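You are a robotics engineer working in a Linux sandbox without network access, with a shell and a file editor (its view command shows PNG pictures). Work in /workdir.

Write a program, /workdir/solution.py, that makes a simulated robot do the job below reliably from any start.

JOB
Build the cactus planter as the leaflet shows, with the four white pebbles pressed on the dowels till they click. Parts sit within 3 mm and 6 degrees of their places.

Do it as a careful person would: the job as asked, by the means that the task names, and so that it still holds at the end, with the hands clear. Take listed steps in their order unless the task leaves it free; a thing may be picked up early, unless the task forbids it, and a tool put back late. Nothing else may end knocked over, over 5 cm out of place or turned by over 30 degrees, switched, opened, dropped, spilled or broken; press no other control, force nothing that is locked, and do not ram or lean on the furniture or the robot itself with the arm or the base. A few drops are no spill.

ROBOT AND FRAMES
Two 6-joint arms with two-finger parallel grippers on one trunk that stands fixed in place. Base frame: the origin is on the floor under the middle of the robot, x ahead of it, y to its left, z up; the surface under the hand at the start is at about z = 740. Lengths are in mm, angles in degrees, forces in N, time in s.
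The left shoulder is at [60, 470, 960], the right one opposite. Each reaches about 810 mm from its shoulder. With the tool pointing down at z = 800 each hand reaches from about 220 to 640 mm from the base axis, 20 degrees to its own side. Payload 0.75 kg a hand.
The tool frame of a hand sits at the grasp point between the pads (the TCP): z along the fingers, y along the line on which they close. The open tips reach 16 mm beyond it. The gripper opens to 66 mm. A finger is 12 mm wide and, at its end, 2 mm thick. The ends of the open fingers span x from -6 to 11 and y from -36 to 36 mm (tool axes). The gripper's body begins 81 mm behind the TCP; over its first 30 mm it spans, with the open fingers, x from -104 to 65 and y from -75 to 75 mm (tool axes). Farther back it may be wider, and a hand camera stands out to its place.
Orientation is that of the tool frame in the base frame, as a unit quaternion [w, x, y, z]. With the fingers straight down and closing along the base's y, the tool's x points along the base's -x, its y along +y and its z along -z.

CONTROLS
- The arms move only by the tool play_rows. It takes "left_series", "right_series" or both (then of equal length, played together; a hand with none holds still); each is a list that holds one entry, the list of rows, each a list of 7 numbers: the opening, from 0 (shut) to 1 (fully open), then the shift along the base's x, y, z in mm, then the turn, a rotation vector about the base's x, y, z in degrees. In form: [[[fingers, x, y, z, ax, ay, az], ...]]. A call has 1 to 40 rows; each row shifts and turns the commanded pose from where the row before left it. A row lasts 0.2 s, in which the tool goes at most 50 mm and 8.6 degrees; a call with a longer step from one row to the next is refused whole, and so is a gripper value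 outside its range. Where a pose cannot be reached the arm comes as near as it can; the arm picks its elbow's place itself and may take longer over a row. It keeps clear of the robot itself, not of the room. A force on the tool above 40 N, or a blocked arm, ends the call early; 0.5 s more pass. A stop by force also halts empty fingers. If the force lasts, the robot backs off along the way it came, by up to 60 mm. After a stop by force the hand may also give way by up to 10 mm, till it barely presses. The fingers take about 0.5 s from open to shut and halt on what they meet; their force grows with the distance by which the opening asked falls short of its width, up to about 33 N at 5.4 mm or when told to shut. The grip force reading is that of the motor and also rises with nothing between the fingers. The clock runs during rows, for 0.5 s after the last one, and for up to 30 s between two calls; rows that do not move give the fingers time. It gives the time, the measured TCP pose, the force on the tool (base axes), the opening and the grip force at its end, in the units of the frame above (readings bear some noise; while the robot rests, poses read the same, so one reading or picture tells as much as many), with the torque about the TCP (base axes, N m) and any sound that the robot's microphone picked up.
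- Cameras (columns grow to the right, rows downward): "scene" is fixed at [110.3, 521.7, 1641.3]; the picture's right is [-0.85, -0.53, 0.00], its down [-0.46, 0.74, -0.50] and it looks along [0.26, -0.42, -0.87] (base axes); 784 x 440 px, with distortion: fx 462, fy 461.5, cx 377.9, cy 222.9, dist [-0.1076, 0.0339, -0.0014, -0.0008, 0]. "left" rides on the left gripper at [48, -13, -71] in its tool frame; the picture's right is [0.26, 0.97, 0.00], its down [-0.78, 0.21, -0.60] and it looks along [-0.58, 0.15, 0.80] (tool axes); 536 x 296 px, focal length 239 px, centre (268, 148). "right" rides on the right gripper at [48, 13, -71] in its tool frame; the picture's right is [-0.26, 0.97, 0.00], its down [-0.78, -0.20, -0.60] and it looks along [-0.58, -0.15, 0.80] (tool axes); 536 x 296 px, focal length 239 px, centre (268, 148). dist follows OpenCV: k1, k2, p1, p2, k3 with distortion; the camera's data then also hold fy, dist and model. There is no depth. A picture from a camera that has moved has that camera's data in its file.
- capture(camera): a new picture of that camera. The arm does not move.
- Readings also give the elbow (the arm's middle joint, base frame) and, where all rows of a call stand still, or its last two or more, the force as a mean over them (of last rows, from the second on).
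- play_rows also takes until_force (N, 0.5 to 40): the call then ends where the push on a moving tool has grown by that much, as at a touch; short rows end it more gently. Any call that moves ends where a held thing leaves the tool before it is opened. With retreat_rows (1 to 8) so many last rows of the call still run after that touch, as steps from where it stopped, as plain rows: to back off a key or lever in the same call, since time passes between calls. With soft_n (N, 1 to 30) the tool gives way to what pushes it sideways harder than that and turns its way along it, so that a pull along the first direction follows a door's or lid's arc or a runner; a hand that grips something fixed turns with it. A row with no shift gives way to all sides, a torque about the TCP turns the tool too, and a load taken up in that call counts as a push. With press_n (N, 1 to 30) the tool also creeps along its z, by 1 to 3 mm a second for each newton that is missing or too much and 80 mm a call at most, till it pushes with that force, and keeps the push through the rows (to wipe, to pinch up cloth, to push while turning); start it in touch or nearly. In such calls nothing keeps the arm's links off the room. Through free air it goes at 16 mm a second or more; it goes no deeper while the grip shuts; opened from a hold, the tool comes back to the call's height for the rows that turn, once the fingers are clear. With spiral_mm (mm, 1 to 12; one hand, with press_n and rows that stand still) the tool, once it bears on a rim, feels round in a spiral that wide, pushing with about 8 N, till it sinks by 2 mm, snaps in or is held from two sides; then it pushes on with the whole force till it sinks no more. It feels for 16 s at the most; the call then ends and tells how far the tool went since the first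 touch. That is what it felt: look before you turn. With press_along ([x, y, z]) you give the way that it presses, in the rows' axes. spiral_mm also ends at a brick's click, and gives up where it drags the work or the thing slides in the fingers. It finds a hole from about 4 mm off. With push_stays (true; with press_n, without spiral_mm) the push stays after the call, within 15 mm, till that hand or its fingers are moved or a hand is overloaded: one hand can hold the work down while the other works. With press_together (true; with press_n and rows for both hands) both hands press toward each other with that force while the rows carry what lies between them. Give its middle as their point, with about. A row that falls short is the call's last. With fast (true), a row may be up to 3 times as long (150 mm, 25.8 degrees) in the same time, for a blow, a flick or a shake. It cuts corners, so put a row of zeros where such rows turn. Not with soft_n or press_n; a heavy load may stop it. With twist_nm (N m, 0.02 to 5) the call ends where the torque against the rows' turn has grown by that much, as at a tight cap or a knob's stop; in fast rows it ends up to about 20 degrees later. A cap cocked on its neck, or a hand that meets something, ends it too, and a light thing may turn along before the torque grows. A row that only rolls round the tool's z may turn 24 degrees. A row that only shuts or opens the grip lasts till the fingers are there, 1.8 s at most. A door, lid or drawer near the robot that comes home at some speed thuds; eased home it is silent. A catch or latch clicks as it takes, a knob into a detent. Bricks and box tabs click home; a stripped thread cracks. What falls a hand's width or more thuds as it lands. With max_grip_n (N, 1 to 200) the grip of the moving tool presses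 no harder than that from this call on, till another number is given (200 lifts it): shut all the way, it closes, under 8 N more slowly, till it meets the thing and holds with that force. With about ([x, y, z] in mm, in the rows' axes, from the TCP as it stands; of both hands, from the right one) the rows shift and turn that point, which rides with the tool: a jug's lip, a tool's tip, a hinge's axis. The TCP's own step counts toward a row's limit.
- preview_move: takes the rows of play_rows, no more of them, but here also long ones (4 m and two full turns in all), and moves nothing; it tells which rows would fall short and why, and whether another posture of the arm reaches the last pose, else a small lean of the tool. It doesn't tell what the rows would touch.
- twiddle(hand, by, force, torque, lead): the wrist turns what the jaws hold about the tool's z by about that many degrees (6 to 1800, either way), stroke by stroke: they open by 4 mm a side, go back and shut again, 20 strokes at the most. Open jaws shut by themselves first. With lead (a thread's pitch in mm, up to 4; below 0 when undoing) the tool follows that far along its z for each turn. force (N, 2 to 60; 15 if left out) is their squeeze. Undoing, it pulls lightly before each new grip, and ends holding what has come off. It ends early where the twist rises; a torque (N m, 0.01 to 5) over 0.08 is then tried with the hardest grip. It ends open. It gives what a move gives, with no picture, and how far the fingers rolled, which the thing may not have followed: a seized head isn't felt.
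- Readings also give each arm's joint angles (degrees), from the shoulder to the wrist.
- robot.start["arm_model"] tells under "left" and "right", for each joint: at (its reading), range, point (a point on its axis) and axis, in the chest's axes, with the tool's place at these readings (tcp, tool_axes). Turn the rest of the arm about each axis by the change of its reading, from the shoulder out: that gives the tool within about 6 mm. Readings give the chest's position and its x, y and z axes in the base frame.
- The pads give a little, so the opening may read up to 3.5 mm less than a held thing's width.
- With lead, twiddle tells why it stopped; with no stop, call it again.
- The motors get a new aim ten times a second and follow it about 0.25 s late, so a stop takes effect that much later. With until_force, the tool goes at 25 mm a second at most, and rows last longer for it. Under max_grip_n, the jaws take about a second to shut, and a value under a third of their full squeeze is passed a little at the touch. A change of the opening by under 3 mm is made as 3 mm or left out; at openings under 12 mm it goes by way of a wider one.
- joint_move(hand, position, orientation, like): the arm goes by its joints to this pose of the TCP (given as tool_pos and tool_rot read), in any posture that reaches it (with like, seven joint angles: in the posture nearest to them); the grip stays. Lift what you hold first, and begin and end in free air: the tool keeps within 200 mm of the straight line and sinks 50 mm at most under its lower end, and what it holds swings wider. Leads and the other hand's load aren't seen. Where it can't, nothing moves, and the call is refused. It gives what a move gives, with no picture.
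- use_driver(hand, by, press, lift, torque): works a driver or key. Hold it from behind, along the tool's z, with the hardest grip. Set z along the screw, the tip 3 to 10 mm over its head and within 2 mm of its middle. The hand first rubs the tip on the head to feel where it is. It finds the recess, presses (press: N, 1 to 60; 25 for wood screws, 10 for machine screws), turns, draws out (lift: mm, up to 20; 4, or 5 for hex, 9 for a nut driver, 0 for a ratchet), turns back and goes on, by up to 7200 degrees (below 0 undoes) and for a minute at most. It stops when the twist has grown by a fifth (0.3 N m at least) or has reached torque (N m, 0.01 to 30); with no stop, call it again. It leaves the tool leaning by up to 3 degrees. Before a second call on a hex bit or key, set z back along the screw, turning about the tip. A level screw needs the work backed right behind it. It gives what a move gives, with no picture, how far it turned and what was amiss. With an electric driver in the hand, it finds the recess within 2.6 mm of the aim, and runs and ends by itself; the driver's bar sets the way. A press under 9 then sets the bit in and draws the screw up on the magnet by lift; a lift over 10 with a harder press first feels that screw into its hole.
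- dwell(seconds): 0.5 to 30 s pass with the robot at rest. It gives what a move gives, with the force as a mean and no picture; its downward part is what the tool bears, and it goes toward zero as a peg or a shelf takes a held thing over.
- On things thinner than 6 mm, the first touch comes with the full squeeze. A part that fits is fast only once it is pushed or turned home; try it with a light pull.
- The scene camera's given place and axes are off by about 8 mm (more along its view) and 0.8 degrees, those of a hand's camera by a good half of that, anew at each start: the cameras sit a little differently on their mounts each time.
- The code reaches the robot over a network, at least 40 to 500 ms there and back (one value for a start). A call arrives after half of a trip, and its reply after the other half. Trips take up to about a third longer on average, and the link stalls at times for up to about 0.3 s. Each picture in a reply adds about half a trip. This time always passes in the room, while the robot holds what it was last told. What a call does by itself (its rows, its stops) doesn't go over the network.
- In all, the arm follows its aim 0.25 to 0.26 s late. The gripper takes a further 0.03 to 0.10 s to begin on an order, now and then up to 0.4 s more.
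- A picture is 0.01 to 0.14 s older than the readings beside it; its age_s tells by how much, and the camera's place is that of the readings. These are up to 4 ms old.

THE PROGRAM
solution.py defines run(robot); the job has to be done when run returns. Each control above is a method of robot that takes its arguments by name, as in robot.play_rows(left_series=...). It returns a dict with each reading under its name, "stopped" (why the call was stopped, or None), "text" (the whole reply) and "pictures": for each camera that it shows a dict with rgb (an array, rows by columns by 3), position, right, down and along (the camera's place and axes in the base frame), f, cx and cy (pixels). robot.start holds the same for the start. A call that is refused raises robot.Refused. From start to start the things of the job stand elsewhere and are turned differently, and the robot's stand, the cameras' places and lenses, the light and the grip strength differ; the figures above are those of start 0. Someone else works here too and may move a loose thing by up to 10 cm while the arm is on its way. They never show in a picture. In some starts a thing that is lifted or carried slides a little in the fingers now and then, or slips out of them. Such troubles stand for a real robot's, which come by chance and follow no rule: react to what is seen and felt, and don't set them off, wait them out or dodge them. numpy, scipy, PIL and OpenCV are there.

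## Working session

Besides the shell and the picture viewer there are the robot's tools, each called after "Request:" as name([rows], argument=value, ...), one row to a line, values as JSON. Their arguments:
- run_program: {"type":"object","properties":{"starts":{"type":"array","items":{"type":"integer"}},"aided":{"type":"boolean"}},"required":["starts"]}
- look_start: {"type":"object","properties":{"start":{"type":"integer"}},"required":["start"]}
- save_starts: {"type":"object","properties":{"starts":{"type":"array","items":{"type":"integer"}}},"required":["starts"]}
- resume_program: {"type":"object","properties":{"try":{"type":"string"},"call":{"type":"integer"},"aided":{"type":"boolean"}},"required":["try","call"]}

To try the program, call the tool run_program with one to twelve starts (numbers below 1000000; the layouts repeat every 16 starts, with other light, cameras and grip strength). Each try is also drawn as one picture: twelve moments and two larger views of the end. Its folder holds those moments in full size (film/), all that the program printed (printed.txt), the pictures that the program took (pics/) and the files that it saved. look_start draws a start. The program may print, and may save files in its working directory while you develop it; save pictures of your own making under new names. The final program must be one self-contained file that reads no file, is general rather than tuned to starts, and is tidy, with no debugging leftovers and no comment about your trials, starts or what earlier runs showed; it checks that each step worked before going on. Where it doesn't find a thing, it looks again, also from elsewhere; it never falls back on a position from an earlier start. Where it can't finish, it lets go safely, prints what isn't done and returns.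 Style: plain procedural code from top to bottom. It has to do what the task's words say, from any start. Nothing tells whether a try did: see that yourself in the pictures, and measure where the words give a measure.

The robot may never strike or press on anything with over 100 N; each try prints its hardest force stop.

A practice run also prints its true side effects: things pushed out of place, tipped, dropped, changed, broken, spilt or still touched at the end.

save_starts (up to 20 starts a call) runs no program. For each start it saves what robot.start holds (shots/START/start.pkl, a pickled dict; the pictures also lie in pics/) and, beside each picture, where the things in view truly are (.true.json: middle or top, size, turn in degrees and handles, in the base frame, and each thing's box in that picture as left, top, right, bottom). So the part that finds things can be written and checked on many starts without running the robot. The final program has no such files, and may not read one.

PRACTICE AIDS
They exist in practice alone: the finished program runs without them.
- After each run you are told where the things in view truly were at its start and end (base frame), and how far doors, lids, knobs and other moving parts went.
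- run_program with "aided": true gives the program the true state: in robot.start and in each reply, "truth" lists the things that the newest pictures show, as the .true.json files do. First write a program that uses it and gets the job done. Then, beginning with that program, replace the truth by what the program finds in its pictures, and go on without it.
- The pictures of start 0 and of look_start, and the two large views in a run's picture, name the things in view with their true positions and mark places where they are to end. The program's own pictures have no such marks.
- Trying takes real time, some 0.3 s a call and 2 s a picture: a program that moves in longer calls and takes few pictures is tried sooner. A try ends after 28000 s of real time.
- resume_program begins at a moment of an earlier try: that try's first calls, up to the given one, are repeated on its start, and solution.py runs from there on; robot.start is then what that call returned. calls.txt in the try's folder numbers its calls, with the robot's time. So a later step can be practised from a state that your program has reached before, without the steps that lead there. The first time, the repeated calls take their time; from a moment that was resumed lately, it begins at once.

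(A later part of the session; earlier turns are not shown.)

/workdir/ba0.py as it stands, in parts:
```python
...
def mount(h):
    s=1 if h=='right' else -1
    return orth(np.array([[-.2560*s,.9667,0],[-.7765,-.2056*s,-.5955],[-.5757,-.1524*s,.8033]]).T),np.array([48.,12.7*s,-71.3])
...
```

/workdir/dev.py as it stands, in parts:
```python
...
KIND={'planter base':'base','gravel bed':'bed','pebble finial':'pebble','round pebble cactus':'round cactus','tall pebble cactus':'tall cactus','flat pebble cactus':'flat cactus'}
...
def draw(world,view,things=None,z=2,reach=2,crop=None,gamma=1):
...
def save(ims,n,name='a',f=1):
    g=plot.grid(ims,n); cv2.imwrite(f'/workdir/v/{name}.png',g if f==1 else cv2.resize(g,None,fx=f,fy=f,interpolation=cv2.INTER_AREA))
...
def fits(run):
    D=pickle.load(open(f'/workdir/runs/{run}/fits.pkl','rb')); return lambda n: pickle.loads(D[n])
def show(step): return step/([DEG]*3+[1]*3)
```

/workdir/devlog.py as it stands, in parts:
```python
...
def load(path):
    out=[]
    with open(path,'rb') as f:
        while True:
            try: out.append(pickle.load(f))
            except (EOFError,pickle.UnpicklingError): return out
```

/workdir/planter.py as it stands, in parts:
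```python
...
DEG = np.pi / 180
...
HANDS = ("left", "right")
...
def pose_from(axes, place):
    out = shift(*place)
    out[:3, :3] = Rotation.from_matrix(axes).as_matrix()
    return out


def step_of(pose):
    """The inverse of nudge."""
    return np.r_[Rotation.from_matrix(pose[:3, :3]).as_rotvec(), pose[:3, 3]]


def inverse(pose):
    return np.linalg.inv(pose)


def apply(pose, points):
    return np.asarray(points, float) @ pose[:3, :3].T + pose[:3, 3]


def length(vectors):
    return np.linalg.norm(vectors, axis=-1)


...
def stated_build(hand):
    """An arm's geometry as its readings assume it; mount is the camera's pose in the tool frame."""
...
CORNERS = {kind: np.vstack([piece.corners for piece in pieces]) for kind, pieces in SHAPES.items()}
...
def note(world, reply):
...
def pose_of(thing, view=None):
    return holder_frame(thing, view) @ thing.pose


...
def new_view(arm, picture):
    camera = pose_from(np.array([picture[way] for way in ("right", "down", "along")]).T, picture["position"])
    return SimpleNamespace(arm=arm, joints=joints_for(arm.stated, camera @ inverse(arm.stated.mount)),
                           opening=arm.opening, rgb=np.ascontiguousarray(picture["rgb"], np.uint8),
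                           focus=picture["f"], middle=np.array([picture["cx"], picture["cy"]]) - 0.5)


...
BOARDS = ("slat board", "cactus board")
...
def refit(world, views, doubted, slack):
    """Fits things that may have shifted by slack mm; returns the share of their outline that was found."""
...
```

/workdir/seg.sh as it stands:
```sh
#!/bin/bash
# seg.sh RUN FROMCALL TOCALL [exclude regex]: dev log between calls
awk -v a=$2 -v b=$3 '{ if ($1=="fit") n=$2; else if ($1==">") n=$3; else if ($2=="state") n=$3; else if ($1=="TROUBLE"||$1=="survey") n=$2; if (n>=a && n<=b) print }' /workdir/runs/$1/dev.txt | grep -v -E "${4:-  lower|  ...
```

```bash
cd /workdir && cat > ov.py <<'E'
"""ov.py RUN n1 n2 ...: overlays after refit at these calls"""
from dev import *
import sys
F=fits(sys.argv[1]); ims=[]
for n in map(int,sys.argv[2:]):
    w,views,a,k=F(n); w.robot=None
    say=lambda *a:0
    import planter; planter.say=say
    refit(w,views,*a,**k)
    for v in views:
        im=draw(w,v,[t for t in w.things if t.kind not in BOARDS],gamma=.7); cv2.putText(im,str(n),(5,20),0,.7,(0,0,255),2); ims.append(im)
save(ims,2,f=.75 if len(ims)>2 else 1)
E
python ov.py 025_start65 96 99 123; python - <<'E'
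import devlog
L=devlog.load('/workdir/runs/025_start65/log.pkl'); last=None
for i,(n,kw,r,t) in enumerate(L[:400]):
    b=[(x['centre'],x['yaw']) for x in r.get('truth',[]) if x['name']=='planter base']
    if b and b!=last: print(i,b); last=b
E
```

```text
0 [([514.0, -107.0, 774.0], -88.0)]
73 [([487.0, -134.0, 774.0], -108.0)]
107 [([484.0, -137.0, 774.0], -108.0)]
108 [([485.0, -137.0, 774.0], -108.0)]
110 [([484.0, -137.0, 774.0], -108.0)]
111 [([484.0, -138.0, 774.0], -108.0)]
118 [([485.0, -137.0, 774.0], -108.0)]
193 [([486.0, -137.0, 774.0], -108.0)]
194 [([486.0, -136.0, 774.0], -108.0)]
201 [([487.0, -136.0, 774.0], -108.0)]
202 [([487.0, -135.0, 774.0], -108.0)]
298 [([487.0, -131.0, 774.0], -107.0)]
334 [([486.0, -132.0, 774.0], -108.0)]
343 [([486.0, -131.0, 774.0], -108.0)]
374 [([487.0, -131.0, 774.0], -108.0)]
375 [([487.0, -131.0, 774.0], -109.0)]
378 [([487.0, -132.0, 774.0], -109.0)]
```

View /workdir/v/a.png

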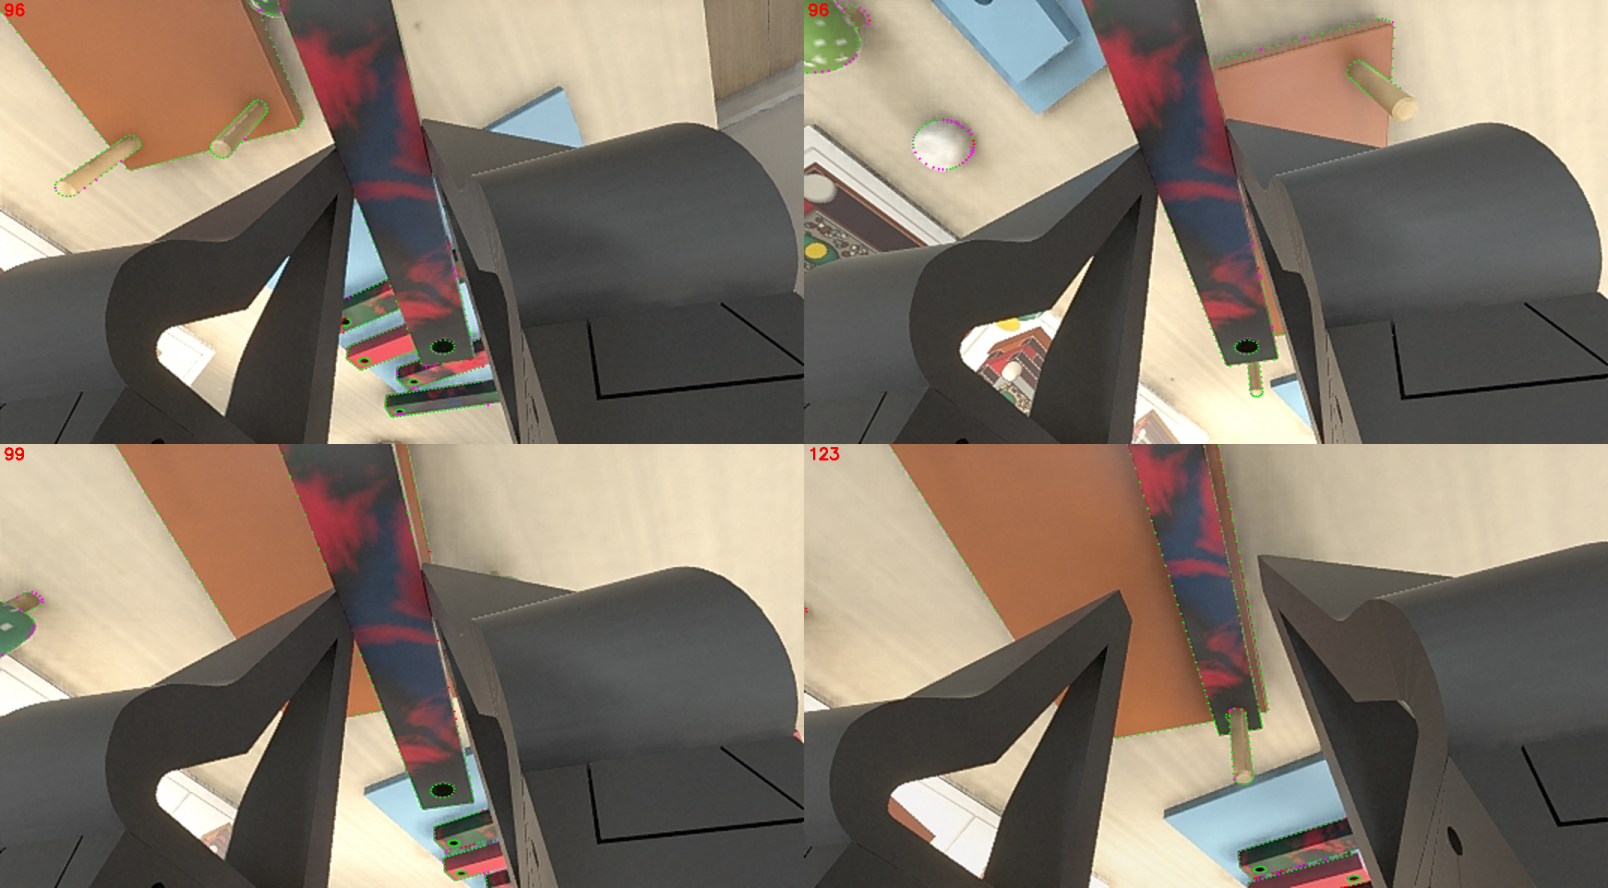

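```bash
cd /workdir && cat > ab.py <<'E'
from dev import *
import sys, planter; planter.say=lambda *a:0
run=sys.argv[1]; D=pickle.load(open(f'runs/{run}/fits.pkl','rb')); L=devlog.load(f'runs/{run}/log.pkl'); lo,hi=map(int,sys.argv[2:4])
for n in D:
    if not lo<=n<=hi: continue
    w,views,a,k=pickle.loads(D[n]); w.robot=SimpleNamespace(n=n); refit(w,views,*a,**k); T=L[n][2]['truth']; out=[]
    arm=views[0].arm
    for th in [w.base]+([arm.held] if arm.held and arm.held is not w.base else []):
        C=CORNERS[th.kind]; c=apply(pose_of(th),(C.min(0)+C.max(0))/2); own=[t for t in T if KIND.get(t['name'],t['name'])==th.kind]
        if own: t=min(own,key=lambda t:length(t['centre']-c)); out.append('%s %s'%(th.kind[:5],(t['centre']-c).round(1)))
    print(n,arm.hand[0],a[0][0][0].kind[:5],' '.join(out),'q',(arm.joints/DEG).round().astype(int),'off',(arm.true.offsets/DEG).round(2),'m',(arm.true.mount[:3,3]-arm.stated.mount[:3,3]).round(1))
E
python ab.py 025_start65 60 330 | sed -e 's/  */ /g' -e 's/\[ /[/g' -e 's/ \]/]/g'
```

```text
66 r base base [2.4 -1.3 -0.8] q [40 49 64 -4 58 -7] off [-1.33 0. -0.35 4.31 1.82 -2.63] m [-6.2 2.4 -7.6]
68 r base base [2.3 -1.4 -0.8] q [32 46 63 -4 64 1] off [-1.34 0. -0.35 4.31 1.82 -2.63] m [-6.2 2.4 -7.6]
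83 r long base [2.8 -1.5 -1.1] q [52 28 105 -5 46 -43] off [-1.34 0. -0.35 4.31 1.82 -2.63] m [-6.2 2.4 -7.6]
85 r long base [2.9 -1.4 -1.1] q [53 30 104 -5 44 -43] off [-1.33 -0. -0.35 4.31 1.82 -2.63] m [-6.2 2.4 -7.6]
90 r long base [2.9 -1.4 -1.1] long [3.1 -1.3 0.7] q [53 34 104 -5 41 -43] off [-1.33 -0.01 -0.34 4.31 1.82 -2.56] m [-6.2 2.4 -7.7]
92 r long base [2.9 -1.4 -1.1] long [2.7 -1.5 0.8] q [53 28 104 -5 45 -43] off [-1.33 -0.01 -0.34 4.31 1.82 -2.59] m [-6.2 2.4 -7.7]
96 r base base [3.1 -1.1 -1.1] long [1.9 -1.2 0.6] q [31 33 84 -5 62 -40] off [-1.33 -0.01 -0.34 4.31 1.82 -2.56] m [-6.2 2.4 -7.7]
99 r long base [3.1 -1.1 -1.1] long [2.9 -1.9 1.1] q [44 41 71 -5 67 -27] off [-1.33 -0.01 -0.34 4.31 1.82 -2.57] m [-6.2 2.4 -7.7]
120 r long base [1.1 -4.1 -1.1] long [1.5 -2.7 0.6] q [44 48 70 -5 62 -27] off [-1.33 -0.01 -0.34 4.31 1.82 -2.49] m [-6.1 2.3 -7.7]
123 r long base [2.9 -1.5 -1.1] q [44 45 69 -5 67 -27] off [-1.31 -0.01 -0.34 4.31 1.82 -2.49] m [-6.1 2.3 -7.7]
126 l long base [2.9 -1.4 -1.1] q [26 52 59 13 87 25] off [0.8 0.23 0.21 -2.79 0.86 -0.93] m [2.1 -2.7 -2.]
128 l long base [3. -1.4 -1.1] q [27 49 66 13 82 26] off [0.78 0.23 0.21 -2.79 0.87 -0.93] m [2.1 -2.7 -2.]
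133 l long base [3. -1.4 -1.1] long [4. -2.1 0.7] q [27 52 67 13 79 25] off [0.78 0.23 0.22 -2.79 0.87 -0.89] m [2.2 -2.7 -2.1]
135 l long base [3. -1.4 -1.1] long [2.8 -2.8 1.3] q [27 48 66 13 83 26] off [0.78 0.23 0.22 -2.79 0.87 -0.86] m [2.2 -2.7 -2.1]
137 l long base [3. -1.4 -1.1] long [4.9 -1.2 0.6] q [59 61 43 15 57 145] off [0.78 0.23 0.22 -2.79 0.87 -0.91] m [2.2 -2.7 -2.1]
152 r long base [3. -1.4 -1.1] q [51 32 97 2 44 139] off [-1.3 -0.01 -0.34 4.31 1.82 -2.49] m [-6.1 2.3 -7.7]
154 r long base [3. -1.4 -1.1] q [51 34 97 2 43 138] off [-1.31 -0.01 -0.34 4.31 1.82 -2.49] m [-6.2 2.3 -7.7]
158 r long base [3. -1.4 -1.1] long [2.8 -0.6 0.8] q [51 37 97 3 40 137] off [-1.31 -0.02 -0.33 4.31 1.82 -2.47] m [-6.1 2.4 -7.8]
160 r long base [3. -1.4 -1.1] long [3.2 -1. 0.5] q [51 33 96 2 44 138] off [-1.3 -0.02 -0.33 4.31 1.82 -2.48] m [-6.1 2.4 -7.8]
164 r base base [3.1 -0.8 -1.1] long [3.5 -1.2 1.] q [24 40 73 1 61 130] off [-1.3 -0.02 -0.33 4.31 1.82 -2.47] m [-6.1 2.4 -7.8]
167 r long base [3.1 -0.8 -1.1] long [2.9 -1.2 1.1] q [35 45 63 0 64 143] off [-1.3 -0.02 -0.33 4.31 1.82 -2.47] m [-6.1 2.4 -7.8]
179 r long base [3.1 -0.8 -1.1] long [3.7 -1.3 1.] q [35 45 61 1 67 143] off [-1.3 -0.02 -0.33 4.31 1.82 -2.43] m [-6.1 2.3 -7.8]
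183 r base base [3.1 -0.8 -1.1] long [3.6 -0.6 0.3] q [24 40 73 1 61 130] off [-1.3 -0.02 -0.33 4.31 1.82 -2.46] m [-6.1 2.4 -7.8]
186 r long base [3.1 -0.8 -1.1] long [2.8 -1.5 1.4] q [35 45 63 0 64 143] off [-1.3 -0.02 -0.33 4.31 1.82 -2.43] m [-6.1 2.3 -7.8]
203 r long base [5.1 1.2 -1.1] long [2.9 -1.8 1.6] q [35 52 63 1 60 142] off [-1.3 -0.02 -0.33 4.31 1.82 -2.54] m [-6.1 2.4 -7.8]
206 r long base [3.7 -0.3 -1.] q [35 49 61 1 64 142] off [-1.31 -0.01 -0.33 4.31 1.82 -2.46] m [-6.1 2.3 -7.8]
208 r short base [3.7 -0.3 -1.] q [63 57 58 28 40 123] off [-1.31 -0.01 -0.33 4.31 1.82 -2.46] m [-6.1 2.3 -7.8]
210 r short base [3.7 -0.3 -1.] q [65 62 48 25 44 128] off [-1.3 -0.01 -0.33 4.31 1.82 -2.46] m [-6.1 2.3 -7.8]
215 r short base [3.7 -0.3 -1.] short [3.7 -0.8 0.4] q [64 65 47 27 42 126] off [-1.3 -0.01 -0.32 4.31 1.82 -2.42] m [-6.1 2.3 -7.8]
217 r short base [3.7 -0.3 -1.] short [4.1 -1.4 -0.1] q [64 62 46 25 46 129] off [-1.3 -0.01 -0.32 4.31 1.82 -2.42] m [-6.1 2.3 -7.8]
222 r base base [3.3 -1.3 -1.2] short [3.2 -2.3 -0.9] q [43 21 120 -64 34 -69] off [-1.3 -0.04 -0.29 4.31 1.82 -2.43] m [-6.1 2.3 -7.8]
225 r short base [3.3 -1.3 -1.2] short [3.1 -1.6 -1.] q [49 27 107 -56 41 -75] off [-1.3 -0.03 -0.29 4.31 1.82 -2.36] m [-6.1 2.3 -7.8]
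237 r short base [3.3 -1.3 -1.2] short [3.6 -1.7 -0.] q [49 25 105 -52 43 -80] off [-1.3 -0.03 -0.29 4.31 1.82 -2.37] m [-6.1 2.3 -7.8]
241 r base base [3.3 -1.3 -1.3] short [3.2 -2.3 0.4] q [44 21 119 -63 35 -70] off [-1.3 -0.05 -0.28 4.31 1.81 -2.43] m [-6.1 2.3 -7.8]
244 r short base [3.3 -1.3 -1.3] short [2.8 -1.5 0.2] q [49 26 107 -56 41 -75] off [-1.3 -0.04 -0.28 4.31 1.81 -2.37] m [-6.1 2.3 -7.8]
254 r short base [3.3 -1.3 -1.3] short [3. -1.3 0.] q [49 25 105 -53 43 -79] off [-1.3 -0.05 -0.28 4.31 1.81 -2.36] m [-6.1 2.3 -7.8]
258 r base base [3.5 -1.2 -1.3] short [3.2 -1.9 0.9] q [44 21 119 -63 35 -70] off [-1.3 -0.05 -0.26 4.31 1.81 -2.43] m [-6.1 2.3 -7.8]
261 r short base [3.5 -1.2 -1.3] short [3.1 -1.4 -0.4] q [49 27 107 -56 41 -75] off [-1.3 -0.05 -0.27 4.31 1.81 -2.35] m [-6.1 2.3 -7.8]
271 r short base [3.5 -1.2 -1.3] short [3.2 -1.9 -0.2] q [49 25 105 -53 44 -80] off [-1.3 -0.05 -0.27 4.31 1.81 -2.29] m [-6.1 2.2 -7.8]
275 r base base [3.6 -0.8 -1.3] short [3.6 -2.2 0.5] q [43 21 119 -64 34 -70] off [-1.3 -0.06 -0.25 4.31 1.81 -2.35] m [-6.1 2.3 -7.8]
278 r short base [3.6 -0.8 -1.3] short [3.2 -1.6 -0.7] q [49 26 108 -57 41 -75] off [-1.3 -0.06 -0.25 4.31 1.81 -2.32] m [-6.1 2.2 -7.8]
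288 r short base [3.6 -0.8 -1.3] short [2.7 -1.7 -0.2] q [49 25 106 -53 43 -79] off [-1.3 -0.06 -0.25 4.31 1.81 -2.27] m [-6.1 2.2 -7.8]
290 r short base [3.6 -0.8 -1.3] short [2.6 -1.8 0.7] q [30 66 42 -9 118 46] off [-1.3 -0.06 -0.25 4.31 1.81 -2.33] m [-6.1 2.3 -7.8]
307 r short base [3.6 3.2 -1.3] q [28 21 108 -6 49 35] off [-1.3 -0.06 -0.25 4.31 1.81 -2.35] m [-6.1 2.3 -7.8]
309 r short base [3.6 3.2 -1.3] q [27 27 106 -6 46 35] off [-1.29 -0.06 -0.25 4.31 1.81 -2.35] m [-6.1 2.3 -7.8]
314 r short base [3.6 3.2 -1.3] short [2.2 -1. 0.9] q [27 32 106 -5 42 33] off [-1.29 -0.07 -0.25 4.31 1.81 -2.34] m [-6.1 2.3 -7.8]
316 r short base [3.6 3.2 -1.3] short [2.4 -1.1 0.9] q [27 26 106 -5 47 34] off [-1.29 -0.07 -0.24 4.31 1.81 -2.37] m [-6.1 2.3 -7.9]
320 r base base [2.8 -1.2 -1.3] short [2.2 -1. -0.2] q [28 24 98 -4 56 47] off [-1.31 -0.07 -0.24 4.31 1.81 -2.34] m [-6.1 2.3 -7.8]
323 r short base [2.8 -1.2 -1.3] short [3.1 -0.3 1.1] q [35 33 86 -4 61 53] off [-1.31 -0.07 -0.24 4.31 1.81 -2.36] m [-6.1 2.3 -7.9]
```

```bash
cd /workdir && cat > ab2.py <<'E'
from dev import *
import sys, planter; planter.say=lambda *a:0
run=sys.argv[1]; D=pickle.load(open(f'runs/{run}/fits.pkl','rb')); L=devlog.load(f'runs/{run}/log.pkl')
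for spec in sys.argv[2:]:
    n0,n1=map(int,spec.split('-')); w,views,a,k=pickle.loads(D[n0]); arm=views[0].arm; th=arm.held
    for n in range(n0-2,n1+1):
        name,kw,r,_=L[n]
        if name=='capture': arm.joints=new_view(arm,r['pictures'][arm.hand]).joints
        else: note(w,r)
        C=CORNERS[th.kind]; c=apply(pose_of(th),(C.min(0)+C.max(0))/2); own=[t for t in r['truth'] if KIND.get(t['name'],t['name'])==th.kind]; t=min(own,key=lambda t:length(t['centre']-c))
        print(n,name[:4],r.get('time'),'true',t['centre'],'err',(t['centre']-c).round(1),'q',(arm.joints/DEG).round(1),r.get(arm.hand+'_ft_force'))
E
python ab2.py 025_start65 99-108 225-233 | sed -e 's/  */ /g' -e 's/\[ /[/g' -e 's/ \]/]/g'; ./seg.sh 025_start65 99 102 XX | head -24
```

```text
97 play 219.2 true [447.0, -125.0, 838.0] err [0.5 -4.2 -2.1] q [44.2 40.9 68.5 -5. 70.3 -26.8] [-5.3, -4.7, 0.0]
98 play 221.6 true [448.0, -125.0, 824.0] err [1.2 -4.3 -1.7] q [44.2 41.8 69.6 -5. 68. -26.8] [-3.6, -3.6, 0.5]
99 capt None true [448.0, -125.0, 824.0] err [3.1 -1.7 0.3] q [44.1 41.4 70.9 -5. 67.2 -26.9] None
100 play 223.8 true [449.0, -123.0, 820.0] err [0.3 -3.9 -1.7] q [44.1 42.3 69.6 -4.9 67.1 -27.1] [-2.4, -0.9, 1.4]
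101 play 225.3 true [450.0, -123.0, 818.0] err [1.2 -4.1 -1.9] q [44.1 42.5 69.6 -4.9 66.9 -26.6] [-0.4, -1.4, 1.4]
102 play 226.8 true [448.0, -125.0, 815.0] err [0.6 -4.3 -2.1] q [44.1 42.9 69.5 -4.9 67.4 -26.7] [-5.6, -5.1, 1.2]
103 play 228.5 true [449.0, -124.0, 815.0] err [0.5 -4.4 -1.5] q [44.1 42.9 69.6 -4.9 66.9 -26.7] [-3.7, -3.1, 2.4]
104 play 230.2 true [449.0, -125.0, 814.0] err [0.5 -4.2 -1.4] q [44.1 43. 69.5 -5.2 67. -26.7] [-3.8, -2.2, 5.5]
105 play 231.9 true [449.0, -125.0, 814.0] err [0.4 -4.2 -1.4] q [44.1 43. 69.5 -5.2 67. -26.7] [-2.1, -1.8, 6.8]
106 play 238.0 true [450.0, -124.0, 814.0] err [0.6 -3.9 -1.2] q [44.1 43.2 69.1 -5.1 67.2 -26.5] [1.8, 2.0, 9.1]
107 play 244.3 true [448.0, -126.0, 807.0] err [0.6 -4.7 -2.] q [44. 43.9 69.1 -4.7 67.4 -27.] [-1.2, -1.1, 1.0]
108 play 245.8 true [449.0, -125.0, 807.0] err [0.1 -4.5 -1.8] q [44. 44. 69.1 -4.9 66.9 -26.9] [-1.0, 0.6, 2.1]
223 play 495.6 true [466.0, -214.0, 842.0] err [5.4 -3.5 -0.8] q [49.5 24.5 106.6 -53.7 43.1 -77.7] [-0.7, -1.3, 0.4]
224 play 497.9 true [466.0, -214.0, 826.0] err [5.3 -3.4 -1.2] q [49.5 26.5 107. -55.6 41.8 -74.6] [-0.2, -0.7, 1.5]
225 capt None true [466.0, -214.0, 826.0] err [3. -1.7 -0.8] q [49.1 26.6 107. -55.8 41.3 -74.9] None
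226 play 500.0 true [464.0, -214.0, 821.0] err [5.2 -3.6 -1.3] q [49.5 27. 107. -55. 41.5 -75.] [-1.7, -0.2, 2.3]
227 play 501.6 true [463.0, -215.0, 817.0] err [5.3 -3.3 -1.3] q [49.5 27.4 107.1 -54.8 41.4 -75.] [-1.2, -1.2, 1.7]
228 play 503.1 true [462.0, -216.0, 817.0] err [4.8 -3.8 -0.8] q [49.5 27.5 106.9 -54.6 41.7 -75.] [-1.4, -0.9, 2.4]
229 play 504.6 true [464.0, -216.0, 818.0] err [5.1 -4.1 -0.7] q [49.5 27.5 107.1 -55.5 41.4 -74.2] [0.3, 0.6, 1.0]
230 play 506.1 true [464.0, -216.0, 817.0] err [5.3 -3.6 -1.1] q [49.5 27.6 107. -55.3 41.6 -75.] [-1.6, -2.1, 1.0]
231 play 507.8 true [463.0, -217.0, 814.0] err [5.1 -3.8 -1.2] q [49.5 27.9 107. -55.2 41.6 -74.5] [-2.7, -2.0, 2.8]
232 play 509.5 true [464.0, -217.0, 814.0] err [5.3 -3.7 -0.6] q [49.5 28.1 106.9 -55.6 41.7 -73.9] [-3.4, -3.2, 6.0]
233 play 511.2 true [465.0, -215.0, 814.0] err [5.1 -3.4 -0.5] q [49.5 28.2 107. -56.3 41.1 -73.6] [-3.6, -2.6, 8.6]
 fit 99 long slat [413.65 1.] [-0.25 -0.21 0.02 0.3 -0.14 -0.8]
 hold 415.98 0.99 1.0 
 align [0.49 0.08 -0.1] [2.81 2.13 -4.84]
 align [0.09 0.44 -0.35] [-1.06 -2.15 -2.88]
 align [0.11 0.44 0.15] [-1.17 -2.33 -1.08]
 align [0.65 -0.16 0.13] [0.28 -0.48 1.75]
 > aligned 102 long slat true-mine [3.9 -1.4 -1.8] z 815.0 tilt 1 /1 dyaw 0 
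 lower [0.3 0.16 0.16] [-0.78 -1.62 -9.72] lag 2.2
 lower [0.72 0.16 -0.] [-0.83 -0.38 -8.57] lag 3.48
 lower [0.72 0.16 -0.] [-0.93 -0.38 -8.57] lag 6.48
 wiggle 8.57 [-0.93 -0.38 -8.57]
 lower [0.62 0.09 0.24] [-1.72 -1.03 -8.39] lag 6.21
 wiggle 8.39 [-1.72 -1.03 -8.39]
 lower [0.93 -0.78 -0.] [0.44 0.2 -2.15] lag 0
 lower [0.78 -0.34 0.02] [-1.13 -0.66 -1.97] lag 2.22
 lower [1.15 -0.65 0.04] [0.38 0.51 2.7] lag 0
 entry gap -2.7 joints [44.04 44.36 69.33 -4.98 66.78 -26.8]
 lower [1.16 -0.63 0.01] [-0.52 -0.26 -33.09] lag 0
 lower [1.4 -1.15 0.06] [0.79 0.42 -23.68] lag 0
 lower [1.56 -0.9 -0.03] [-0.17 0.44 -14.5] lag 0
 lower [1.48 -0.95 0.03] [-0.55 0.02 -6.71] lag 0
 lower [1.5 -0.94 0.06] [-0.59 0.23 -3.21] lag 1.45
 lower [1.55 -1.04 0.04] [-0.84 -0.07 -3.12] lag 4.53
 lower [1.59 -0.88 0.05] [-1. -0.11 -2.89] lag 7.3
```

```bash
cd /workdir && cat > mt.py <<'E'
from dev import *
def first(path,n):
    f=open(path,'rb'); return [pickle.load(f) for _ in range(n)]
for run in sorted(glob.glob('runs/025*'))+sorted(glob.glob('runs/024*'))[:3]:
    L=first(run+'/log.pkl',64); out=[]
    for h in HANDS:
        def m(r,p):
            T=pose_from(Rotation.from_quat(np.roll(r[h+'_tool_rot'],-1)).as_matrix(),r[h+'_tool_pos']); C=pose_from(np.array([p[w] for w in ('right','down','along')]).T,p['position'])
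            return show(step_of(inverse(stated_build(h).mount)@inverse(T)@C))
        r=L[0][2]; A=np.array([m(L[i-1][2],L[i][2]['pictures'][h]) for i in range(2,64) if h in L[i][2]['pictures']])
        out.append('%s start %s survey %s sd %s f %.0f'%(h[0],m(r,r['pictures'][h]).round(1),A.mean(0).round(1),A.std(0)[3:].round(1),r['pictures'][h]['f']))
    print(run[-2:],' | '.join(out))
E
python mt.py | sed -e 's/  */ /g' -e 's/\[ /[/g' -e 's/ \]/]/g'
```

```text
64 l start [0. 0.1 0.1 0.6 0.2 -0.1] survey [-0. 0. -0. 0.1 0.2 -0.3] sd [0.5 0.3 0.2] f 239 | r start [-0. 0.1 0. 0.3 0.9 2.1] survey [0. -0. -0.1 -0. -0.1 1.6] sd [0.5 0.9 0.3] f 239
65 l start [0. -0. -0.1 -0.2 0.5 -0.1] survey [-0. -0. -0. 0. 0.1 -0.2] sd [0.6 0.5 0.3] f 239 | r start [0. 0. -0.1 -1.1 -3.7 -0.1] survey [-0. 0. -0.1 -0.2 -3.1 0.1] sd [0.7 0.8 0.4] f 239
66 l start [-0.1 -0. -0.1 -0.1 0.6 -0.] survey [0. -0. 0.1 0.1 0. -0.2] sd [0.5 0.5 0.6] f 239 | r start [-0.1 0. -0. -1.1 -0.7 0.] survey [-0. 0. -0. -0.2 0.1 0.2] sd [0.8 0.5 0.5] f 239
67 l start [-0.1 -0. 0.1 0.6 0.3 -0.2] survey [0. -0. 0.1 0.1 0.2 -0.3] sd [0.5 0.2 0.3] f 239 | r start [-0. 0. 0.1 0.1 0.6 5.] survey [-0. 0. -0. -0.1 -0. 4.5] sd [0.6 1. 0.3] f 239
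68 l start [0. -0.1 0.1 0.2 0.9 0.4] survey [-0. -0. 0. 0. 0.1 -0.3] sd [0.4 0.8 0.3] f 239 | r start [0.1 -0.1 -0. -1.4 0.2 0.5] survey [-0. -0. -0. -0.1 0.2 0.1] sd [1.2 0.5 0.5] f 239
69 l start [0.1 0. -0. -0.2 -0.2 -0.2] survey [0. 0. 0. 0.1 -0. -0.2] sd [0.5 0.5 0.4] f 239 | r start [0. -0.1 -0. 0.9 -0.3 0.2] survey [-0. 0. -0. -0.1 -0.2 0.4] sd [0.7 0.6 0.3] f 239
70 l start [-0. -0. -0. -0.5 0.1 -0.1] survey [0. 0. 0. 0.2 0. -0.1] sd [0.6 0.2 0.5] f 239 | r start [-0. -0. -0. -0.1 -0.7 -0.1] survey [0. 0. -0. -0.3 -0. 0.1] sd [0.5 0.8 0.4] f 239
71 l start [-0.1 0. 0.1 -0.3 -0.4 -0.3] survey [-0. -0. 0.1 0. -0.1 -0.] sd [0.5 0.4 0.2] f 239 | r start [-0. 0.1 0.2 0.5 -0.5 -0.] survey [0. -0. 0. -0.1 -0.1 0.4] sd [0.6 0.8 0.4] f 239
35 l start [-0.1 0. -0. 0.3 0.6 0.1] survey [0. -0. 0.1 0. 0.3 -0.2] sd [0.3 0.4 0.2] f 239 | r start [-0.1 0. -0. -0.6 0.6 0.8] survey [0. 0. -0. -0.1 0.1 0.3] sd [0.5 0.9 0.4] f 239
38 l start [0. 0. -0. 0.8 0.4 0.1] survey [-0. -0. -0.1 0.1 0.2 -0.4] sd [0.7 0.3 0.2] f 239 | r start [0.1 0. -0.1 -0.1 1.2 1.] survey [-0. 0. -0.1 0.1 0. 0.4] sd [0.6 1.1 0.4] f 239
40 l start [-0. -0. 0. 0. 0.6 4.] survey [0. -0. 0.1 0.1 0.1 3.9] sd [0.5 0.5 0.4] f 239 | r start [0. 0.1 -0. -1.1 -0.3 0.2] survey [-0. 0. 0. -0. 0.1 0.2] sd [0.9 0.4 0.3] f 239
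```

```bash
cd /workdir && ./seg.sh 025_start65 755 803 '  align ' | head -60; python - <<'E'
import pickle
D=pickle.load(open('/workdir/runs/025_start65/fits.pkl','rb')); print([n for n in D if 750<n<810])
E
```

```text
 fit 758 bed [573.05 0.75] [-0.06 -0.37 -0.34 -0.06 0.24 0.05]
 > gripped 758 bed true-mine [10.1 1.5 -0.1] z 774.0 tilt 0 /2 dyaw -0 
 fit 760 bed [571.21 0.76] [-0.2 -0.35 0.02 0.12 -0.09 -0.01]
 hold 573.05 0.75 0.76 
 fit 764 bed [575.1 0.75] [0.12 0.57 0.16 -0.27 0.05 -0.11]
 hold 573.05 0.75 0.75 
 fit 764 base [35.15 0.69] [-0. 0. 0.14 -0.72 -0.26 0.05]
 fit 767 bed [573.53 0.77] [0.15 0.17 0.13 -0.05 0.13 -0.14]
 hold 573.06 0.78 0.77 
 > aligned 773 bed true-mine [-6.5 -1.1 -2.2] z 822.0 tilt 3 /1 dyaw 0 
 lower [0.34 -1.18 0.05] [0.42 0.92 -8.7] lag 2.27
 lower [0.13 -0.88 -0.19] [-1.4 0.27 -8.76] lag 5.27
 wiggle 8.76 [-1.4 0.27 -8.76]
 lower [0.42 -1.51 -0.18] [0.21 1.94 -4.07] lag 0
 lower [-0.05 -1.01 -0.16] [-2.05 -0.73 -4.01] lag 2.91
 lower [0.38 -1.41 -0.14] [-0.14 0.52 0.75] lag 0
 entry gap -0.75 joints [40.07 45.73 60.86 -3.64 72.86 -31.63]
 lower [-0. -1.25 -0.01] [-2.19 -1.12 -27.65] lag 2.1
 lower [0.02 -1.25 0.37] [-2.44 -1.49 -20.94] lag 1.04
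 lower [0.42 -1.4 0.24] [-1.7 -0.22 -15.93] lag 2.52
 lower [0.28 -1.62 0.23] [-1.8 -0.99 -15.2] lag 10.43
 wiggle 15.2 [-1.8 -0.99 -15.2]
 lower [0.14 -1.42 -0.18] [-3.04 -2.28 -14.87] lag 9.93
 lower [0.14 -1.42 -0.19] [-3.34 -2.58 -14.77] lag 18.78
 wiggle 14.77 [-3.34 -2.58 -14.77]
 lower [-0.17 -1.36 -0.17] [-3.97 -4.27 -12.4] lag 15.22
 fit 786 bed [577.02 0.58] [-0.11 1.76 -0.27 1.03 0.24 -1.5]
 hold 573.06 0.46 0.58 SLID
 seat gap 12.4 [-1.38 -1.41 0.13] [-0.41 -2.97 -8.69]
 > FAILED 786 bed true-mine [-13.8 -0.8 7.4] z 798.0 tilt 12 /2 dyaw 0 
 fit 788 bed [572.96 0.63] [-0.11 0.05 -0.13 2.35 0.14 0.29]
 hold 577.02 0.55 0.63 SLID
 fit 792 bed [570.54 0.6] [-0.04 0.7 -0.06 -0.64 -0.06 -0.92]
 hold 572.96 0.58 0.6 
 fit 792 base [45.51 0.17] [0. 0.01 -0.33 -0.98 0.38 -0.03]
 fit 795 bed [573.22 0.62] [0.07 -0.49 0.09 0.33 -0.01 0.41]
 hold 572.97 0.61 0.62 
 > aligned 802 bed true-mine [-14.2 -1.3 3.7] z 825.0 tilt 9 /1 dyaw 0 
 lower [0.32 -1.21 0.12] [-0.36 1.19 -4.21] lag 0
 lower [0.29 -1.36 0.14] [-0.64 1.03 -0.55] lag 0
 entry gap 0.55 joints [40.71 47.78 56.53 -4.79 76.45 -30.54]
 lower [-0.08 -1.61 0.36] [-0.57 -0.3 -25.93] lag 0
 lower [0.44 -1.94 0.01] [-0.6 1.07 -15.28] lag 0
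 lower [0.44 -1.94 -0.14] [-0.85 -0.01 -11.88] lag 3.9
 lower [0.38 -1.84 -0.14] [-1.56 -0.65 -11.76] lag 12.72
 wiggle 11.76 [-1.56 -0.65 -11.76]
 lower [0.15 -1.72 -0.14] [-2.71 -1.95 -11.54] lag 12.38
 wiggle 11.54 [-2.71 -1.95 -11.54]
 lower [-0.24 -1.55 -0.28] [-3.24 -2.92 -11.31] lag 12.04
[751, 753, 758, 760, 764, 767, 786, 788, 792, 795]
```

```bash
cd /workdir && python ov.py 025_start65 751 753 758 764 786 792; ./seg.sh 025_start65 735 757
```

```text
 fit 735 base [146.3 0.94] [-0. -0. -0.28 -0.6 -0.38 -0.01]
 touch [-0.8 -1.02 0.15] tilt 14.0
 push [-1.13 -0.46 0.78] [0.3 1.4 14.6]
HEARD snap
 push [-0.34 -0.83 1.78] [-3.3 0.3 18.4]
 > PRESSED 749 pebble true-mine [0.5 0.3 0.] z 807.0 tilt 0 /0 dyaw 80 
=== state 749 t 1569.8
take bed right cost 0.16
 fit 751 bed [511.33 0.75] [-0. 0.02 -0.14 -0.22 -0.43 0.]
 fit 753 bed [560.72 0.73] [-0.01 -0.01 -0.14 -0.07 -0.04 -0.01]
 grip 49.9 of 50.0 tilt 0.0 joints [8.13 25.87 105.75 -4.14 48.95 105.49]
```

View /workdir/v/a.png

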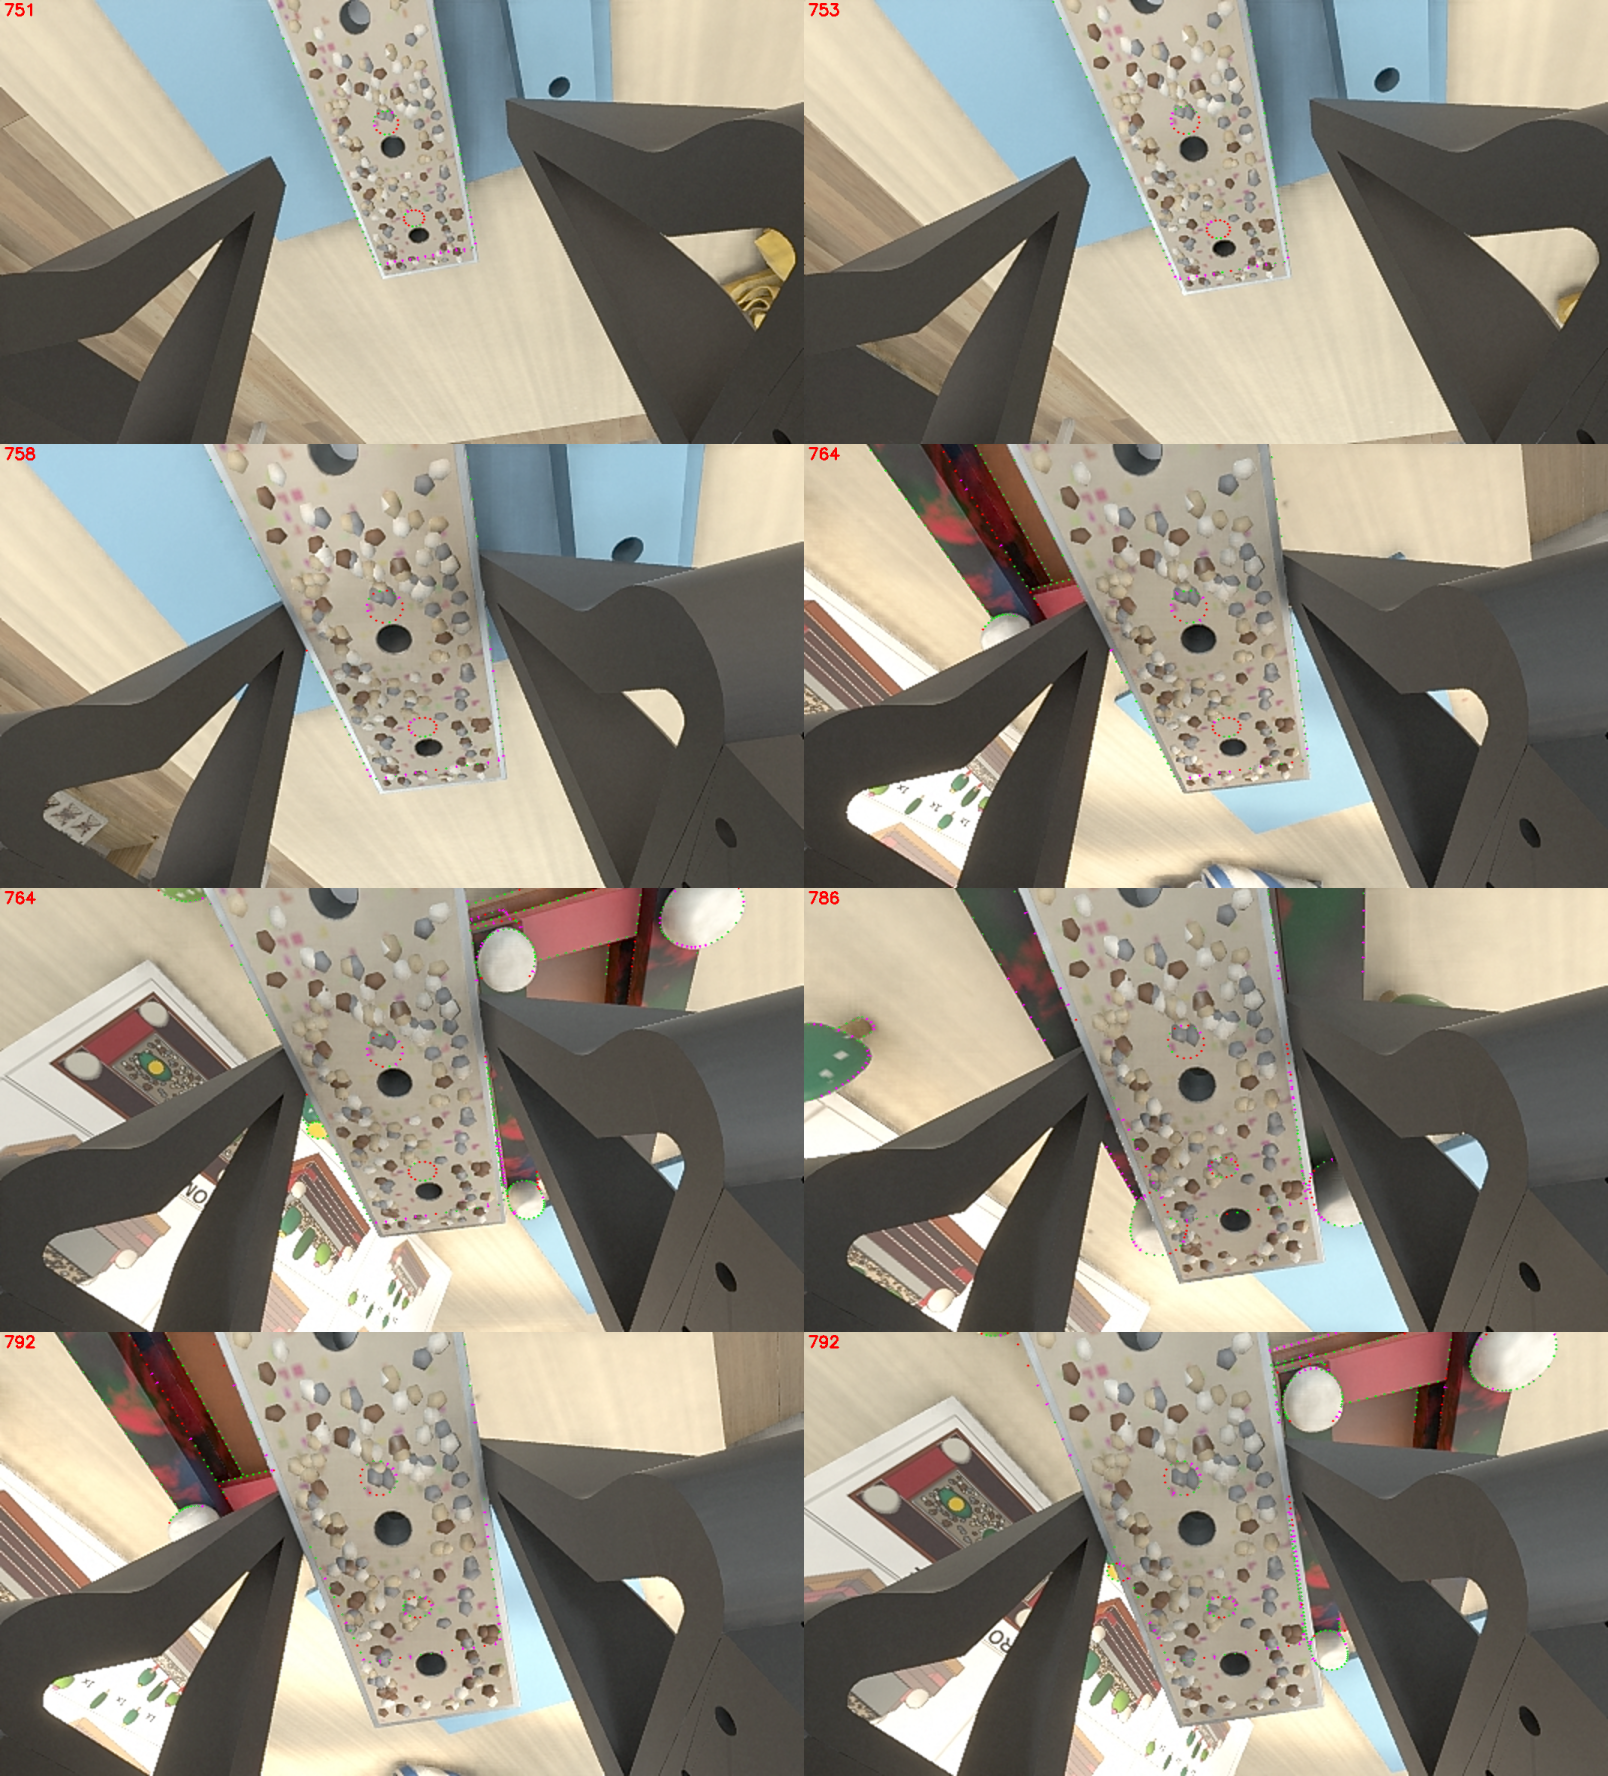

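```bash
cd /workdir && ./seg.sh 025_start69 853 905 '  align | fit .* (long|short|pebble)' | head -50; python ov.py 025_start69 864 868 874 877
```

```text
 fit 853 base [0. 0.] [0.01 0.01 0.12 1.62 -0.58 -0.02]
 > SEATED 853 tall cactus true-mine [-0.5 0.6 0.4] z 829.0 tilt 0 /0 dyaw -4 
=== state 853 t 1567.0
 recognise flat cactus 0.69 [590.88 -353.96 777.78] 0.16
take flat cactus right cost 1.02
 fit 862 flat cactus [284.73 0.83] [0.02 -0.01 2.43 1.12 -0.74 0.01]
 fit 864 flat cactus [267.21 0.91] [0.02 -0.03 -0.73 0.1 0.03 0.05]
 grip 17.2 of 19.02 tilt 28.0 joints [19.81 41.13 87.12 -35.69 39.62 74.18]
 fit 868 flat cactus [308.63 0.73] [0.86 -0.07 0.28 -0.28 -0.3 -0.2]
 > gripped 868 flat cactus true-mine [-0.7 -2.9 1.6] z 772.0 tilt 1 /1 dyaw -4 
 fit 870 flat cactus [293.23 0.89] [1.02 2.95 -0.09 0.37 -0.21 0.05]
 hold 308.63 0.75 0.89 SLID
 fit 874 flat cactus [294.98 0.78] [0.08 -0. -0.07 -0.96 0.32 -1.23]
 hold 293.23 0.85 0.78 
 fit 874 base [207.24 0.65] [0.03 0. -0.26 -0.29 1.28 -0.23]
 fit 877 flat cactus [297.18 0.87] [0.47 -0.23 -0.16 -0.61 -0.02 -0.62]
 hold 301.51 0.82 0.87 
 > aligned 882 flat cactus true-mine [-2.4 2.3 0.6] z 845.0 tilt 4 /1 dyaw -5 
 lower [0.66 0.14 0.04] [-0.13 0.16 -9.12] lag 0
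 lower [0.52 0.07 0.2] [-0.06 -0.53 -7.81] lag 1.04
 lower [0.26 0.06 0.29] [-0.26 -1.12 -7.8] lag 4.03
 wiggle 7.8 [-0.26 -1.12 -7.8]
 lower [-0.02 -0.17 0.18] [-0.06 -3.36 -7.77] lag 3.98
 lower [-0.06 -0.02 0.21] [-0.19 -3.38 -7.78] lag 6.98
 wiggle 7.78 [-0.19 -3.38 -7.78]
 lower [-0.01 -0.28 -0.1] [-0.09 -3.15 -7.65] lag 6.78
 entry gap 7.65 joints [39.81 53.75 46.53 26.09 78.52 -85.81]
 > FAILED 888 flat cactus true-mine [-2.2 2.5 0.1] z 841.0 tilt 2 /0 dyaw -8 
 fit 890 flat cactus [284.44 0.68] [0.17 0.29 -0.21 -2.1 0.64 -1.2]
 hold 293.25 0.67 0.68 
 fit 894 flat cactus [291.94 0.73] [0.1 0.19 0. -2.23 0.52 -1.1]
 hold 293.25 0.73 0.73 
 fit 894 base [206. 0.84] [0.02 0. 0.11 0.08 0.31 -0.08]
 fit 897 flat cactus [281.5 0.71] [0.41 1.32 -0.19 -1.22 0.28 -0.82]
 hold 293.25 0.68 0.71 
 > aligned 902 flat cactus true-mine [-2.7 2.9 -0.] z 844.0 tilt 2 /0 dyaw -8 
 lower [0.46 -0.01 0.05] [-0.89 -0.51 -7.99] lag 0
 lower [0.49 0.1 -0.03] [-1.47 -0.9 -7.99] lag 3.0
 lower [0.09 -0.21 0.12] [-1.02 -1.99 -7.76] lag 5.65
 wiggle 7.76 [-1.02 -1.99 -7.76]
 lower [-0.22 -0.36 0.35] [-1.51 -3.12 -7.55] lag 5.34
 wiggle 7.55 [-1.51 -3.12 -7.55]
 lower [-0.3 -0.41 0.09] [0.04 -4.19 -7.94] lag 5.34
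 entry gap 7.94 joints [39.77 53.89 46.32 26.41 78.48 -85.85]
```

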